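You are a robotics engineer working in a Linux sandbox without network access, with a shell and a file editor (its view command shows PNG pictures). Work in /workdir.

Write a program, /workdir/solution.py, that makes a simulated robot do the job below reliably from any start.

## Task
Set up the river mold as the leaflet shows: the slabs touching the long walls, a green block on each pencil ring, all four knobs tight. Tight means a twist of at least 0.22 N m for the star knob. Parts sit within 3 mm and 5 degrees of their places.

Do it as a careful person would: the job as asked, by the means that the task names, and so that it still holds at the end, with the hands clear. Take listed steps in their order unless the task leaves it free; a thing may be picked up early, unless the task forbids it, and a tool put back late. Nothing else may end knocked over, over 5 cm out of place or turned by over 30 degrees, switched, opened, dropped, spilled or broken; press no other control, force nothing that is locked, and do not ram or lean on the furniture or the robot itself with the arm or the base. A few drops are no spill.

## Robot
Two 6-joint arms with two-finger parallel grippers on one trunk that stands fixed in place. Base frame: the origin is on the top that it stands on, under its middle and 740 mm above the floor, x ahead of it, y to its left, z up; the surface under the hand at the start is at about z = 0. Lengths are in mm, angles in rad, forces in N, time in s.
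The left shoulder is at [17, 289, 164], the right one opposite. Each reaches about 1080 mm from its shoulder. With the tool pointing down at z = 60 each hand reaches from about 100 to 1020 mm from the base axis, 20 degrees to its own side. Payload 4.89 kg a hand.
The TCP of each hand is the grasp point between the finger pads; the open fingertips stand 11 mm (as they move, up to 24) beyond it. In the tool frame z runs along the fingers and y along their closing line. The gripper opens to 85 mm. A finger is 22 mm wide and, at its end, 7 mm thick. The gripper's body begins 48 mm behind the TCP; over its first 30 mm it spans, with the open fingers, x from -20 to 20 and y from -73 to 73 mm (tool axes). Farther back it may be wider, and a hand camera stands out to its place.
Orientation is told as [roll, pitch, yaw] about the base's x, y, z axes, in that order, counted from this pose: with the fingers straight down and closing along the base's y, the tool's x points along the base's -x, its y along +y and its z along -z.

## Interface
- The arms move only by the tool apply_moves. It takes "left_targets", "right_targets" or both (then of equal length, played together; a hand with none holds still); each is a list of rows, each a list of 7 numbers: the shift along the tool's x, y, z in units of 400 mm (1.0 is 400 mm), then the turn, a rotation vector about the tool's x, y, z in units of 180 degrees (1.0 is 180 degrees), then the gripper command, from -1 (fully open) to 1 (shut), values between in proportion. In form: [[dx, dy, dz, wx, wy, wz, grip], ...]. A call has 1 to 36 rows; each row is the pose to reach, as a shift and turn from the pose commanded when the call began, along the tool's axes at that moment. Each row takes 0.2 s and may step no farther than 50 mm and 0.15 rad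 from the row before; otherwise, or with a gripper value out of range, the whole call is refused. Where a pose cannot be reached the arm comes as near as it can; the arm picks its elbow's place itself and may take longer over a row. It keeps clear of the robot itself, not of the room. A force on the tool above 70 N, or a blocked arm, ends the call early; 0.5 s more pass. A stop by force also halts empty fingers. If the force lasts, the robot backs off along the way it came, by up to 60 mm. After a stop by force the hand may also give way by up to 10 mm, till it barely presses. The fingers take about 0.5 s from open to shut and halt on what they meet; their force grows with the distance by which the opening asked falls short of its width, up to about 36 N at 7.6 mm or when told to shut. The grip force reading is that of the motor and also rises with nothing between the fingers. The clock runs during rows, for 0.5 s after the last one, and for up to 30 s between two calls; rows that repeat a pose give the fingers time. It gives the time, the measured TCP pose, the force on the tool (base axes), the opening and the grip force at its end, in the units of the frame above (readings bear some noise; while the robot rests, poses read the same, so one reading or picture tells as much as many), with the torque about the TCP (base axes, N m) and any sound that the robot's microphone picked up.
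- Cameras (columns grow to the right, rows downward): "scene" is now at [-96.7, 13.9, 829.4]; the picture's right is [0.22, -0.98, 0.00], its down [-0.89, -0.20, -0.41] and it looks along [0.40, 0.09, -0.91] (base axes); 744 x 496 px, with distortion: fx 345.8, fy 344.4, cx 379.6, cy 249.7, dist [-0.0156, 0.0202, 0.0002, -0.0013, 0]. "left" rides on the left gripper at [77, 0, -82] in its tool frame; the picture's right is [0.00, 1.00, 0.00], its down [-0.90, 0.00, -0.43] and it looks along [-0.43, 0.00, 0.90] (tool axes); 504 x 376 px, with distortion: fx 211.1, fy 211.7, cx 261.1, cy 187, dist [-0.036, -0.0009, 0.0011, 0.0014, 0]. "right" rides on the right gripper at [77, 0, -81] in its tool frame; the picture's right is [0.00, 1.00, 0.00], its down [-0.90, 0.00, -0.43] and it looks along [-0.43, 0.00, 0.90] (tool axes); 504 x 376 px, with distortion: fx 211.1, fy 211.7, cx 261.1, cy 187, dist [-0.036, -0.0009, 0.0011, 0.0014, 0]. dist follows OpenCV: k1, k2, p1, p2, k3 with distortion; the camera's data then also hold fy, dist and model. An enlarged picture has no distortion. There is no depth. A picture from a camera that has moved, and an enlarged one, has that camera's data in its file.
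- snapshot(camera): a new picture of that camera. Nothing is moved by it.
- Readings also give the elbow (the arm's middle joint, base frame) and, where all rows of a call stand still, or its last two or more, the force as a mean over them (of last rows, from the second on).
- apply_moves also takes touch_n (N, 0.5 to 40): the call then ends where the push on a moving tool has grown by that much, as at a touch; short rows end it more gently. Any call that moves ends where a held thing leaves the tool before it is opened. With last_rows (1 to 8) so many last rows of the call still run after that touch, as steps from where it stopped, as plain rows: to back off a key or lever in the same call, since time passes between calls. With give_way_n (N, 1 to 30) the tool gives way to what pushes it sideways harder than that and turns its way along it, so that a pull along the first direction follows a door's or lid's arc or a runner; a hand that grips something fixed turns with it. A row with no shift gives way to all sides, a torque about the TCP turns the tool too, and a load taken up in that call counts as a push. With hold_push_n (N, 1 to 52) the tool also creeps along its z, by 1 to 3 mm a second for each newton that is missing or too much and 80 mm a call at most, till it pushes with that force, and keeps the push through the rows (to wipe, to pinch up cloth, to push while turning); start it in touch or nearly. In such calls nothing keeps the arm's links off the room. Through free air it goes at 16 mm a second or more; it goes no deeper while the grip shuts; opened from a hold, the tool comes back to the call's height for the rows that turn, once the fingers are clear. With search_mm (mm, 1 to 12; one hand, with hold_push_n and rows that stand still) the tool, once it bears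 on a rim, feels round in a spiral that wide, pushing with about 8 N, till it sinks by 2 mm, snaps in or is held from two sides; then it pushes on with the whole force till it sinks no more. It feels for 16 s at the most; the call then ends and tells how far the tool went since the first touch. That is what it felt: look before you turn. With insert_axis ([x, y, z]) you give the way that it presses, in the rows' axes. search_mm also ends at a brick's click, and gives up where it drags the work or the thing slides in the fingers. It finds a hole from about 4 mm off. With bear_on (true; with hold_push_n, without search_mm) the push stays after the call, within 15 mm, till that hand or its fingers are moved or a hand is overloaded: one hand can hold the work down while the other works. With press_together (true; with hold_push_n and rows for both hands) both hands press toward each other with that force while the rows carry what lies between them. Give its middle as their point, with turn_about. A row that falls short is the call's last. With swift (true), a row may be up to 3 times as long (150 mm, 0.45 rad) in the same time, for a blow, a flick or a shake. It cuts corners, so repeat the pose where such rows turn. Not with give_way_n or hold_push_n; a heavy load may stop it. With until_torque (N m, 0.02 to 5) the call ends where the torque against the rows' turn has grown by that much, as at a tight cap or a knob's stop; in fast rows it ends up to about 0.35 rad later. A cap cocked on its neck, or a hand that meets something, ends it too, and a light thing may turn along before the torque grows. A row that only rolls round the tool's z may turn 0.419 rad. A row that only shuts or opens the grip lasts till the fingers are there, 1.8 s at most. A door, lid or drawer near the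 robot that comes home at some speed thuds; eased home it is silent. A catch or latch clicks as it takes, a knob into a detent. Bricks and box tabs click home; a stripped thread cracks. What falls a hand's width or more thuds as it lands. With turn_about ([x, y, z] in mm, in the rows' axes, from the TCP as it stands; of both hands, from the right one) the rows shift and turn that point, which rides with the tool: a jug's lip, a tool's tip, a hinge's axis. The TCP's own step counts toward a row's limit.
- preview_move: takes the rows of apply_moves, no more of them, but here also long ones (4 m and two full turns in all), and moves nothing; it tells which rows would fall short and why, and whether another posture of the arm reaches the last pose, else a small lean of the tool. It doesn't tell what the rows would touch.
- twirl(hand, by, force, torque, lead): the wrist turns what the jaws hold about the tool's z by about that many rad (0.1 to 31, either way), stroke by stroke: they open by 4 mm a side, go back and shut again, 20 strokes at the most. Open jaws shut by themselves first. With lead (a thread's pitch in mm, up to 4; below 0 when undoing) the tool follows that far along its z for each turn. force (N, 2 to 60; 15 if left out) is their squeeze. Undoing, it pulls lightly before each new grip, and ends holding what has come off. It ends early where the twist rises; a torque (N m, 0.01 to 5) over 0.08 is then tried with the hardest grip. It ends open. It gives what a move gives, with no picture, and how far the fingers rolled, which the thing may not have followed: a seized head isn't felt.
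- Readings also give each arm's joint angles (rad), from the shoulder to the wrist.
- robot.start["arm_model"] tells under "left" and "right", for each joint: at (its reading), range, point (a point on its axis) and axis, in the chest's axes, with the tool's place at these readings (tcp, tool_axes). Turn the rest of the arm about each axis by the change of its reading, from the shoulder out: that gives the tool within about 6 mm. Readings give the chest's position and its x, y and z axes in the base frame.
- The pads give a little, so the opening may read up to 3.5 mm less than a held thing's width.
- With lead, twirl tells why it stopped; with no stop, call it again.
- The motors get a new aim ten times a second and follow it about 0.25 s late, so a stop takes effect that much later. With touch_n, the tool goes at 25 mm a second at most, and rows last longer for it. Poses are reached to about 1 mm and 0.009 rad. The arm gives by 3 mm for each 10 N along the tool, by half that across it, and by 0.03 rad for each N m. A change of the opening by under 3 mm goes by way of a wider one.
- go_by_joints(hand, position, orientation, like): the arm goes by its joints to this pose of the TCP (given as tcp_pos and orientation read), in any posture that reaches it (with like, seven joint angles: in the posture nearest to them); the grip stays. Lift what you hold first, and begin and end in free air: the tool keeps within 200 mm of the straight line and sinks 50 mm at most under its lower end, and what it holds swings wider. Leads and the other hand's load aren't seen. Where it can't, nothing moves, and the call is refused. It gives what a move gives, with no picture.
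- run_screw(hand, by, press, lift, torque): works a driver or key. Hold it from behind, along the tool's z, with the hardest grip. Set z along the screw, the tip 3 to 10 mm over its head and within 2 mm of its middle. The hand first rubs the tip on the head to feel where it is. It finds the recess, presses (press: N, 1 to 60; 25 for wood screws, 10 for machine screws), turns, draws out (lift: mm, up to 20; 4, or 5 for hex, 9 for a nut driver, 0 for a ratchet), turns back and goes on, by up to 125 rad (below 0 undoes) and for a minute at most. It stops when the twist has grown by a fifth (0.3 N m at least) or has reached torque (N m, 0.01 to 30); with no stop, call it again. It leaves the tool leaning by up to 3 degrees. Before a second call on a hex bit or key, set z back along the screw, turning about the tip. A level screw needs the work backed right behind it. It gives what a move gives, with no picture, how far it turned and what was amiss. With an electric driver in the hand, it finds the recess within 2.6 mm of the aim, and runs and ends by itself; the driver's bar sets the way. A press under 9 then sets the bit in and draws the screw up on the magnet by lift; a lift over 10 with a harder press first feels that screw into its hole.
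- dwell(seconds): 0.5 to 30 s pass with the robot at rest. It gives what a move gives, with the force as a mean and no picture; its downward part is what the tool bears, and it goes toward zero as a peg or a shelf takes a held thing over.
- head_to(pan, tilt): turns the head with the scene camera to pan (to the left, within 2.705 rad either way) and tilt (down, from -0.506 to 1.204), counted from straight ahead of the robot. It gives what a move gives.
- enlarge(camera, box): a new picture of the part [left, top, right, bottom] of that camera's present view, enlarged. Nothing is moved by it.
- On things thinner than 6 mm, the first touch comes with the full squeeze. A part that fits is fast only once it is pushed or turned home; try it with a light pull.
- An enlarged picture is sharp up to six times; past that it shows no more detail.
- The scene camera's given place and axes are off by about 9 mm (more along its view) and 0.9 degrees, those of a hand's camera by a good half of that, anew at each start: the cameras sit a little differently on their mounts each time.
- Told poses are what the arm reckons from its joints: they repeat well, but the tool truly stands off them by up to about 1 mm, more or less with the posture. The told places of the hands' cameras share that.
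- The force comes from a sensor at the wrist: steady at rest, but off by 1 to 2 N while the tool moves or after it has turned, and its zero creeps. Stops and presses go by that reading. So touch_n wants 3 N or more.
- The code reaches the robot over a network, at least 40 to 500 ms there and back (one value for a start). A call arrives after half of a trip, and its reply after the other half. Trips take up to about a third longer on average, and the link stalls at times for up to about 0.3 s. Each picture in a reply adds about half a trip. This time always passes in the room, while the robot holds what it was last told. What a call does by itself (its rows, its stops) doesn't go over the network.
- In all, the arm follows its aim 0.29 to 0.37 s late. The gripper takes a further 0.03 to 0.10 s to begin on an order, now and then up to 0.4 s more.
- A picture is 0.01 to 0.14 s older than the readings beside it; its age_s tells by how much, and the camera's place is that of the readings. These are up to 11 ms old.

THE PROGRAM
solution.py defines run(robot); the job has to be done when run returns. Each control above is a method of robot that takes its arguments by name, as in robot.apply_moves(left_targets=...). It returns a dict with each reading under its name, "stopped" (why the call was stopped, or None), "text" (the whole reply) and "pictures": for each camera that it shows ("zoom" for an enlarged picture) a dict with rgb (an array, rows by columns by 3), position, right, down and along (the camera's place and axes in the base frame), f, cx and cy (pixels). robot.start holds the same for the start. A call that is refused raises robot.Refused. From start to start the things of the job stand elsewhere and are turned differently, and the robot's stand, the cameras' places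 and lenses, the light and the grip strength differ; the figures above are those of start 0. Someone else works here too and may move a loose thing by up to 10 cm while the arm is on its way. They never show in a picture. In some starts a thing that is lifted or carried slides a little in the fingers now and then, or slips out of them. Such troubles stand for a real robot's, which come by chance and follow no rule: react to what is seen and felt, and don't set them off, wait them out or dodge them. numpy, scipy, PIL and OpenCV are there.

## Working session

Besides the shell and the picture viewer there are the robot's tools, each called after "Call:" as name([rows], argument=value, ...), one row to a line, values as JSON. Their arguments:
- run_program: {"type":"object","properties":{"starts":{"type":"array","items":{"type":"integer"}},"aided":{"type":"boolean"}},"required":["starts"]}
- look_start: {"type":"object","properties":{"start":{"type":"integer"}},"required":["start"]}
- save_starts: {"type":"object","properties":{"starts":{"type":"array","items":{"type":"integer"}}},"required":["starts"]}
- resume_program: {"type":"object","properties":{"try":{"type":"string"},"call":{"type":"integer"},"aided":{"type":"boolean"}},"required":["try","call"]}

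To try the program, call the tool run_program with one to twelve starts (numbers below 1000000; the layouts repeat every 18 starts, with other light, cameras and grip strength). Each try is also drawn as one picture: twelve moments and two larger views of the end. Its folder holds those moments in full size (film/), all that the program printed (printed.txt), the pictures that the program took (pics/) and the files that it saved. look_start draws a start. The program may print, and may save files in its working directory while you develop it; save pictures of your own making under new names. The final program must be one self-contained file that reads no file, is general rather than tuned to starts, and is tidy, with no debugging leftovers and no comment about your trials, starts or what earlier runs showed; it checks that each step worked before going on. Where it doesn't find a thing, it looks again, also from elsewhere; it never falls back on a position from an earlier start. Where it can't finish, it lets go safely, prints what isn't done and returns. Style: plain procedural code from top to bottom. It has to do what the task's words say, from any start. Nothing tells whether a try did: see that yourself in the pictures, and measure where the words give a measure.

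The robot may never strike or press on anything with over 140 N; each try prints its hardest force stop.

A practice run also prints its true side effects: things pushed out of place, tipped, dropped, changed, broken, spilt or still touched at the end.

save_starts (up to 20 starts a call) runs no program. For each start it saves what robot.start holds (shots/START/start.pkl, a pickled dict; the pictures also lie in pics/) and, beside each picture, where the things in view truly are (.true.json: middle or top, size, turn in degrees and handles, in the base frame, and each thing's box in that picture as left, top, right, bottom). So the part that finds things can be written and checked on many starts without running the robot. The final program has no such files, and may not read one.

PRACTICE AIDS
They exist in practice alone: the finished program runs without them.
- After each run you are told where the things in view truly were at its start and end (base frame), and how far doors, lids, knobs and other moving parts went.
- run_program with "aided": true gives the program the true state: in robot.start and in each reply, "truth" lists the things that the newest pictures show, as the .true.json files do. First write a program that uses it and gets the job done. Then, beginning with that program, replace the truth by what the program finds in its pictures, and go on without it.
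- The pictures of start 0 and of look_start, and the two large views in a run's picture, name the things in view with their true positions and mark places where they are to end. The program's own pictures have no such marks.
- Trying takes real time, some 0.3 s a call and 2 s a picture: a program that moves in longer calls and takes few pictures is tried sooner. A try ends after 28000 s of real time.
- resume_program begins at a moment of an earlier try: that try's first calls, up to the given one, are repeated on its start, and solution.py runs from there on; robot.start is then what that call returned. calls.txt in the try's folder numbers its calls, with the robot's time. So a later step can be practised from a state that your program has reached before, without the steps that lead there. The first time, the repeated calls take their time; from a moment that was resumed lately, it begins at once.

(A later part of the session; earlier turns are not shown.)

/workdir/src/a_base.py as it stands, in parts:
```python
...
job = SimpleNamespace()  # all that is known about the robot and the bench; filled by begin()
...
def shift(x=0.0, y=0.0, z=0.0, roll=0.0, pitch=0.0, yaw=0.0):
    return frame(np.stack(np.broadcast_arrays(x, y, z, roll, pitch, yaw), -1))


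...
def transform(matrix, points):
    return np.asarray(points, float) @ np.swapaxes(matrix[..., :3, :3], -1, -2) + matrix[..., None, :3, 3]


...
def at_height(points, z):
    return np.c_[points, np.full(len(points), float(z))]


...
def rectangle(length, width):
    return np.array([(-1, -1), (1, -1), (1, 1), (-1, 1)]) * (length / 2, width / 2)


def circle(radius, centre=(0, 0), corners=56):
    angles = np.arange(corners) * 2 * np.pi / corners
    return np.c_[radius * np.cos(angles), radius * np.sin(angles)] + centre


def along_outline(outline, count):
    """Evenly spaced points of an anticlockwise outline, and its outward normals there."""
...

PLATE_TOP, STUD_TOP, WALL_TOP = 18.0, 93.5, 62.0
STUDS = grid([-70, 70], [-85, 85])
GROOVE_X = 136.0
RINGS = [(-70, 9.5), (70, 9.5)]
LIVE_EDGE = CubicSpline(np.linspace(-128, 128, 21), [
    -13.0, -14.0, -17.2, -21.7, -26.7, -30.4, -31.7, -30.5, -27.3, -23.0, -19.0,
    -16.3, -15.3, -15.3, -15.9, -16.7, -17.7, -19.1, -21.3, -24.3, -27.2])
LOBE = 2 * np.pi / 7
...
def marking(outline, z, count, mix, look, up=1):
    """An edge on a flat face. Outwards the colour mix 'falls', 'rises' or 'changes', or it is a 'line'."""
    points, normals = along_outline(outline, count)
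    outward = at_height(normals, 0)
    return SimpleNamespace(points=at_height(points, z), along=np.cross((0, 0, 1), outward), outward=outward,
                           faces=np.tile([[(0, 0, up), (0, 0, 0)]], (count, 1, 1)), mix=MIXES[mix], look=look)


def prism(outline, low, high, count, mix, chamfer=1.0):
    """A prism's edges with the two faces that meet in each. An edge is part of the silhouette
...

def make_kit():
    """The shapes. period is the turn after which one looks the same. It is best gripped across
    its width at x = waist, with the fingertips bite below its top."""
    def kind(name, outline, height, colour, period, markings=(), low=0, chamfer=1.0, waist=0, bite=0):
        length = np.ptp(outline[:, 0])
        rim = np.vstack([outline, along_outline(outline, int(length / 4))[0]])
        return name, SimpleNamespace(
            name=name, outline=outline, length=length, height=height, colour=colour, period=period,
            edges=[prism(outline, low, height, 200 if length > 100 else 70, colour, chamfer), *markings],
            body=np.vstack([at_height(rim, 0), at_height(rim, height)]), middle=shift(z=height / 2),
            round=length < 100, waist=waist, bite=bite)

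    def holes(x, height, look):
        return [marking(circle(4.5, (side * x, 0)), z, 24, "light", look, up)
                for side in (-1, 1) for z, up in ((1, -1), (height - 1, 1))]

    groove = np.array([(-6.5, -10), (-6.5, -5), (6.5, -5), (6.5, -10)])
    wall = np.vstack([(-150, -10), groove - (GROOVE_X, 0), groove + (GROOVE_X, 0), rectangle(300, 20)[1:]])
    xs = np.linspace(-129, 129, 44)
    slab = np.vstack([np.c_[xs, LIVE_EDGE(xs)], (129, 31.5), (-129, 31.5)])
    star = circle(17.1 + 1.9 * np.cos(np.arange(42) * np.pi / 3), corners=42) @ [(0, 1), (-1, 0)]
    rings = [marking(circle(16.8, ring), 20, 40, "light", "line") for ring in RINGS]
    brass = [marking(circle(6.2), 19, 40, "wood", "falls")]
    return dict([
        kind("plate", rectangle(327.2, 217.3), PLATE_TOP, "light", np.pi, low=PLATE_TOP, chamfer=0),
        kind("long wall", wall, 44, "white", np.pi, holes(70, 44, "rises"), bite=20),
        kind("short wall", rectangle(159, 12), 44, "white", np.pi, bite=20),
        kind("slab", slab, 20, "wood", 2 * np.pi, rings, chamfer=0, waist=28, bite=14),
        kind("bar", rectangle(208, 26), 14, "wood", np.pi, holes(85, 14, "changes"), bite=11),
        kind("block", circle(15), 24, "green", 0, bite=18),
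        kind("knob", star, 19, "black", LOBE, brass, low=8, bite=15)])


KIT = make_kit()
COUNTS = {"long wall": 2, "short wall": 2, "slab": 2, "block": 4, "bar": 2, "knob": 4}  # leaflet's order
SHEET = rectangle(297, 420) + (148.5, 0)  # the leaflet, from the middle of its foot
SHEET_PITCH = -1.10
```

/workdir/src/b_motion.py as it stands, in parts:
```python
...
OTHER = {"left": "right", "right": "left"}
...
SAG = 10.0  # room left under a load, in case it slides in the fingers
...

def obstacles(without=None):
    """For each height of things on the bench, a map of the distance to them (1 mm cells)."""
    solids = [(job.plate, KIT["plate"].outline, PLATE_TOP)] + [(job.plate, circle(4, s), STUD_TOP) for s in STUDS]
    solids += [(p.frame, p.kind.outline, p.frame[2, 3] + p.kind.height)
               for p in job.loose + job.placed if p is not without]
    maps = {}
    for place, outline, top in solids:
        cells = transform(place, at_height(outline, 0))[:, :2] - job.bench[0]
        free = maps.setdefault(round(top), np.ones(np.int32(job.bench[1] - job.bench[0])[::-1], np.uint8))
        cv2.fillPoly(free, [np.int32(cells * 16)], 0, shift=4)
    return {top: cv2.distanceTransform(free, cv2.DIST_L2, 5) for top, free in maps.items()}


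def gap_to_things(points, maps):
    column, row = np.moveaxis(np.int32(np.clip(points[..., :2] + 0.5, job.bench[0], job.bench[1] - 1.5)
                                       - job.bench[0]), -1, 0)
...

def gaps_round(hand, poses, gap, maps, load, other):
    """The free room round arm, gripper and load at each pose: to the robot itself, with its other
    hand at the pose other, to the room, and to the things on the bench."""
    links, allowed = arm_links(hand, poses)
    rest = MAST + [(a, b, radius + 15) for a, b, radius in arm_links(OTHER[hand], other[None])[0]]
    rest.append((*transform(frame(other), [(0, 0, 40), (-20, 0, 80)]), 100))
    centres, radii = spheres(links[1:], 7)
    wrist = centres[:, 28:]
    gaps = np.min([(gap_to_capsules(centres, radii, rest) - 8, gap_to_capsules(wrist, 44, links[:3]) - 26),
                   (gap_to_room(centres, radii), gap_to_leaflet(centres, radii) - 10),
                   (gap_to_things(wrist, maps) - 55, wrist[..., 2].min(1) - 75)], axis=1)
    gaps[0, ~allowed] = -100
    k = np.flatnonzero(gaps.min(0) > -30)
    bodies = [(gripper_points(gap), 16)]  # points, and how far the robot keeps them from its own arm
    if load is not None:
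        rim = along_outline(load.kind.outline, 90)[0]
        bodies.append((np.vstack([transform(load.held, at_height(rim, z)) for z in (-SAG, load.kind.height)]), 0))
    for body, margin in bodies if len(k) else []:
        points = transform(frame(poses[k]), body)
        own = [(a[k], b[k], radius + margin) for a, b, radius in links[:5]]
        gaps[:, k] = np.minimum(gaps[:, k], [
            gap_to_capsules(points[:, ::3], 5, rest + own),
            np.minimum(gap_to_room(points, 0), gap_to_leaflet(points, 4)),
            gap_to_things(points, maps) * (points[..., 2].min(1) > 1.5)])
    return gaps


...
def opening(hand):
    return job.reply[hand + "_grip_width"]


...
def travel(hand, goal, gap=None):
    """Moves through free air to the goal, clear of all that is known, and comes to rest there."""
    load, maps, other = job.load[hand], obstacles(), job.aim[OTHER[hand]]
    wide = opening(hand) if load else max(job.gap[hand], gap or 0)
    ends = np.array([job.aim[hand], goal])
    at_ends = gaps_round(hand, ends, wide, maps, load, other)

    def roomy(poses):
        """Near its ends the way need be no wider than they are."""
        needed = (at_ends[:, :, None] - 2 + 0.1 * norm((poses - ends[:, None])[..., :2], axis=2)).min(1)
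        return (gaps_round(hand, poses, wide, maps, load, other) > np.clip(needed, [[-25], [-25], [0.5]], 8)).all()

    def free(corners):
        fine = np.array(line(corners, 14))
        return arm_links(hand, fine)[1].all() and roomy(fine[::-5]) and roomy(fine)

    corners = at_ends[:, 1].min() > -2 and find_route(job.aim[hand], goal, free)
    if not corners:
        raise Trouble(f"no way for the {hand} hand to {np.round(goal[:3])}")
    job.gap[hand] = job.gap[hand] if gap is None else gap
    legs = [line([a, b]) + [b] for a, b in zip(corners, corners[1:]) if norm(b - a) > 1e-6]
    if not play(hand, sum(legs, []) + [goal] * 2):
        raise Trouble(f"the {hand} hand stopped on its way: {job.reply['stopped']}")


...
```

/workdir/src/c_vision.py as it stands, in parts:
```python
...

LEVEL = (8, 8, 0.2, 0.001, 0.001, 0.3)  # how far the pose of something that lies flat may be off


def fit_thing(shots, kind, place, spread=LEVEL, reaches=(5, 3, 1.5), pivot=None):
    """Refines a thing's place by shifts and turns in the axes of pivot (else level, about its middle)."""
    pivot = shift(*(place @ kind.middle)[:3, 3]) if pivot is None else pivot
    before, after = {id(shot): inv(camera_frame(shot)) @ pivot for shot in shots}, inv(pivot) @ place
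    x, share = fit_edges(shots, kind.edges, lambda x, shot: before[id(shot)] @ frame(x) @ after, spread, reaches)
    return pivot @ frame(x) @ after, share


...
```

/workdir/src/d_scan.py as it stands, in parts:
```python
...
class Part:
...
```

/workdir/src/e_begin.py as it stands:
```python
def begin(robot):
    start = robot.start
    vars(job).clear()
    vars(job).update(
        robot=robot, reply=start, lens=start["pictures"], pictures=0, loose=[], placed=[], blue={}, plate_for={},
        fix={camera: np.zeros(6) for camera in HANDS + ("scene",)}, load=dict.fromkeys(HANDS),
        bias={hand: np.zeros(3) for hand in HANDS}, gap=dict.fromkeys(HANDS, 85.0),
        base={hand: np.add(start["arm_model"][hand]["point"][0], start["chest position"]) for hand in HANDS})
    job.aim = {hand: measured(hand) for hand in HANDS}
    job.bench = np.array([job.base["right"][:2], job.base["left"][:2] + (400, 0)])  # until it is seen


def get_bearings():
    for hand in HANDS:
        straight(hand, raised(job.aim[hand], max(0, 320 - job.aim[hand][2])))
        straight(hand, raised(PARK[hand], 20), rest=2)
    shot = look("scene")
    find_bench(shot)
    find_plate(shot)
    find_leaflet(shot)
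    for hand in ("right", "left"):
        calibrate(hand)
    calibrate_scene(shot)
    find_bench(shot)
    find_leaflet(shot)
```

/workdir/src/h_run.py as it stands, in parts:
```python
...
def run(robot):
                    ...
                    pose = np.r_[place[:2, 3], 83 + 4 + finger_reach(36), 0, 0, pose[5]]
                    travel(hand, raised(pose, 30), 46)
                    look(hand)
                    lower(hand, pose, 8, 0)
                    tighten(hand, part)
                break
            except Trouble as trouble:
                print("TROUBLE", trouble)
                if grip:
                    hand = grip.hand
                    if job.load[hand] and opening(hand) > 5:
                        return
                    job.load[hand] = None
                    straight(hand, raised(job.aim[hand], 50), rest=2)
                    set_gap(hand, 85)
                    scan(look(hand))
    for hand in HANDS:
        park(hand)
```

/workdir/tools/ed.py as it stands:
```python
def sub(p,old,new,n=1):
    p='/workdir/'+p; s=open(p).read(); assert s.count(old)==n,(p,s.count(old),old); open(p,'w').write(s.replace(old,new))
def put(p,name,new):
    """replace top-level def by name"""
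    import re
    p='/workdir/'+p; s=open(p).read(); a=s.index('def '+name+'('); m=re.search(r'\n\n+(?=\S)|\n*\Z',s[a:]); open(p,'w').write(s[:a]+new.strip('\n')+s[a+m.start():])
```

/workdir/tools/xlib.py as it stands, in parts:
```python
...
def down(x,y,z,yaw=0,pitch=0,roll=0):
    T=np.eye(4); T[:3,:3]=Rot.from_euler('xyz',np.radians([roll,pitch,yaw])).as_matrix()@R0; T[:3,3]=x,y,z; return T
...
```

```bash
cd /workdir && cp -r src tmp/src_013 && cat tools/ed.py && cat > tmp/e1.py <<'E'
from ed import *
A,B,C,D,E_,F='src/a_base.py','src/b_motion.py','src/c_vision.py','src/d_scan.py','src/e_begin.py','src/f_pick.py'
put(A,'make_kit','''def make_kit():
    """The shapes. period is the turn after which one looks the same. It is best gripped across its
    width at x = waist, with the fingertips bite below its top, and it sinks into its place by depth.
    lies are its frames on the bench: upright, on either side and, where that differs, upside down."""
    def kind(name, outline, height, colour, period, markings=(), low=0, chamfer=1.0, waist=0, bite=0, depth=0):
        length = np.ptp(outline[:, 0])
        rim = np.vstack([outline, along_outline(outline, int(length / 4))[0]])
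        body = np.vstack([at_height(rim, 0), at_height(rim, height)])
        tip = np.array([0, 1, -1, 2][:4 if name in ("slab", "knob") else 3]) * np.pi / 2
        lies = (shift(pitch=tip) if length < 100 else shift(roll=tip)) @ shift(z=-height / 2)
        return name, SimpleNamespace(
            name=name, outline=outline, length=length, height=height, colour=colour, period=period,
            edges=[prism(outline, low, height, 200 if length > 100 else 70, colour, chamfer), *markings],
            body=body, middle=shift(z=height / 2), lies=shift(z=-transform(lies, body)[..., 2].min(1)) @ lies,
            round=length < 100, waist=waist, bite=bite, depth=depth)

    def holes(x, height, look):
        return [marking(circle(4.5, (side * x, 0)), z, 24, "light", look, up)
                for side in (-1, 1) for z, up in ((1, -1), (height - 1, 1))]

    groove = np.array([(-6.5, -10), (-6.5, -5), (6.5, -5), (6.5, -10)])
    wall = np.vstack([(-150, -10), groove - (GROOVE_X, 0), groove + (GROOVE_X, 0), rectangle(300, 20)[1:]])
    xs = np.linspace(-129, 129, 44)
    slab = np.vstack([np.c_[xs, LIVE_EDGE(xs)], (129, 31.5), (-129, 31.5)])
    star = circle(17.1 + 1.9 * np.cos(np.arange(42) * np.pi / 3), corners=42) @ [(0, 1), (-1, 0)]
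    rings = [marking(circle(16.8, ring), 20, 40, "light", "line") for ring in RINGS]
    brass = [marking(circle(6.2), 19, 40, "wood", "falls")]
    return dict([
        kind("plate", rectangle(327.5, 218), PLATE_TOP, "light", np.pi, low=PLATE_TOP, chamfer=0),
        kind("long wall", wall, 44, "white", np.pi, holes(70, 44, "rises"), bite=20, depth=76),
        kind("short wall", rectangle(159, 12), 44, "white", np.pi, bite=20, depth=44),
        kind("slab", slab, 20, "wood", 2 * np.pi, rings, chamfer=0, waist=28, bite=14, depth=44),
        kind("bar", rectangle(208, 26), 14, "wood", np.pi, holes(85, 14, "changes"), bite=11, depth=32),
        kind("block", circle(15), 24, "green", 0, bite=18, depth=24),
        kind("knob", star, 19, "black", LOBE, brass, low=8, bite=15, depth=11)])
''')
sub(A,'PLATE_TOP, STUD_TOP, WALL_TOP = 18.0, 93.5, 62.0','PLATE_TOP, WALL_TOP, BAR_TOP, STUD_TOP = 18.0, 62.0, 76.0, 93.5\nTHREAD_START = 83.0  # the height of a knob that is only set on its stud')
put(B,'obstacles','''def obstacles(without=None):
    """For each height of things on the bench, a map of the distance to them (1 mm cells)."""
    solids = [transform(job.plate, at_height(circle(4, stud), STUD_TOP)) for stud in STUDS]
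    for part in [Part(KIT["plate"], job.plate)] + [part for part in job.loose + job.placed if part is not without]:
        if upright(part):
            solids.append(transform(part.frame, at_height(part.kind.outline, part.kind.height)))
        else:
            points = transform(part.frame, part.kind.body)
            solids.append(at_height(cv2.convexHull(np.float32(points[:, :2]))[:, 0], points[:, 2].max()))
    maps, size = {}, np.int32(job.bench[1] - job.bench[0])[::-1]
    for top in solids:
        free = maps.setdefault(round(top[:, 2].mean()), np.ones(size, np.uint8))
        cv2.fillPoly(free, [np.int32((top[:, :2] - job.bench[0]) * 16)], 0, shift=4)
    return {top: cv2.distanceTransform(free, cv2.DIST_L2, 5) for top, free in maps.items()}
''')
sub(B,'def gaps_round(hand, poses, gap, maps, load, other):','def gaps_round(hand, poses, gap, maps, grip, other):')
sub(B,'''    if load is not None:
        rim = along_outline(load.kind.outline, 90)[0]
        bodies.append((np.vstack([transform(load.held, at_height(rim, z)) for z in (-SAG, load.kind.height)]), 0))
''','''    if grip:
        load = transform(inv(grip.frame), grip.part.kind.body)
        bodies.append((np.vstack([load, load - (0, 0, SAG)]), 0))
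''')
sub(B,'''    load, maps, other = job.load[hand], obstacles(), job.aim[OTHER[hand]]
    wide = opening(hand) if load else max(job.gap[hand], gap or 0)
''','''    grip, maps, other = job.grip[hand], obstacles(), job.aim[OTHER[hand]]
    wide = grip.width if grip else max(job.gap[hand], gap or 0)
''')
sub(B,'wide, maps, load, other','wide, maps, grip, other',2)
sub(C,'''def fit_thing(shots, kind, place, spread=LEVEL, reaches=(5, 3, 1.5), pivot=None):
    """Refines a thing's place by shifts and turns in the axes of pivot (else level, about its middle)."""
    pivot = shift(*(place @ kind.middle)[:3, 3]) if pivot is None else pivot
''','''def fit_thing(shots, kind, place, spread=LEVEL, reaches=(5, 3, 1.5)):
    """Refines a thing's place by shifting it and turning it about its middle."""
    pivot = shift(*(place @ kind.middle)[:3, 3])
''')
sub(C,'''may be off

''','''may be off
ASKEW = (10, 10, 10, 0.3, 0.3, 0.3)  # and of something that leans

''')
E
./py tmp/e1.py
```

```text
def sub(p,old,new,n=1):
    p='/workdir/'+p; s=open(p).read(); assert s.count(old)==n,(p,s.count(old),old); open(p,'w').write(s.replace(old,new))
def put(p,name,new):
    """replace top-level def by name"""
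    import re
    p='/workdir/'+p; s=open(p).read(); a=s.index('def '+name+'('); m=re.search(r'\n\n+(?=\S)|\n*\Z',s[a:]); open(p,'w').write(s[:a]+new.strip('\n')+s[a+m.start():])
```

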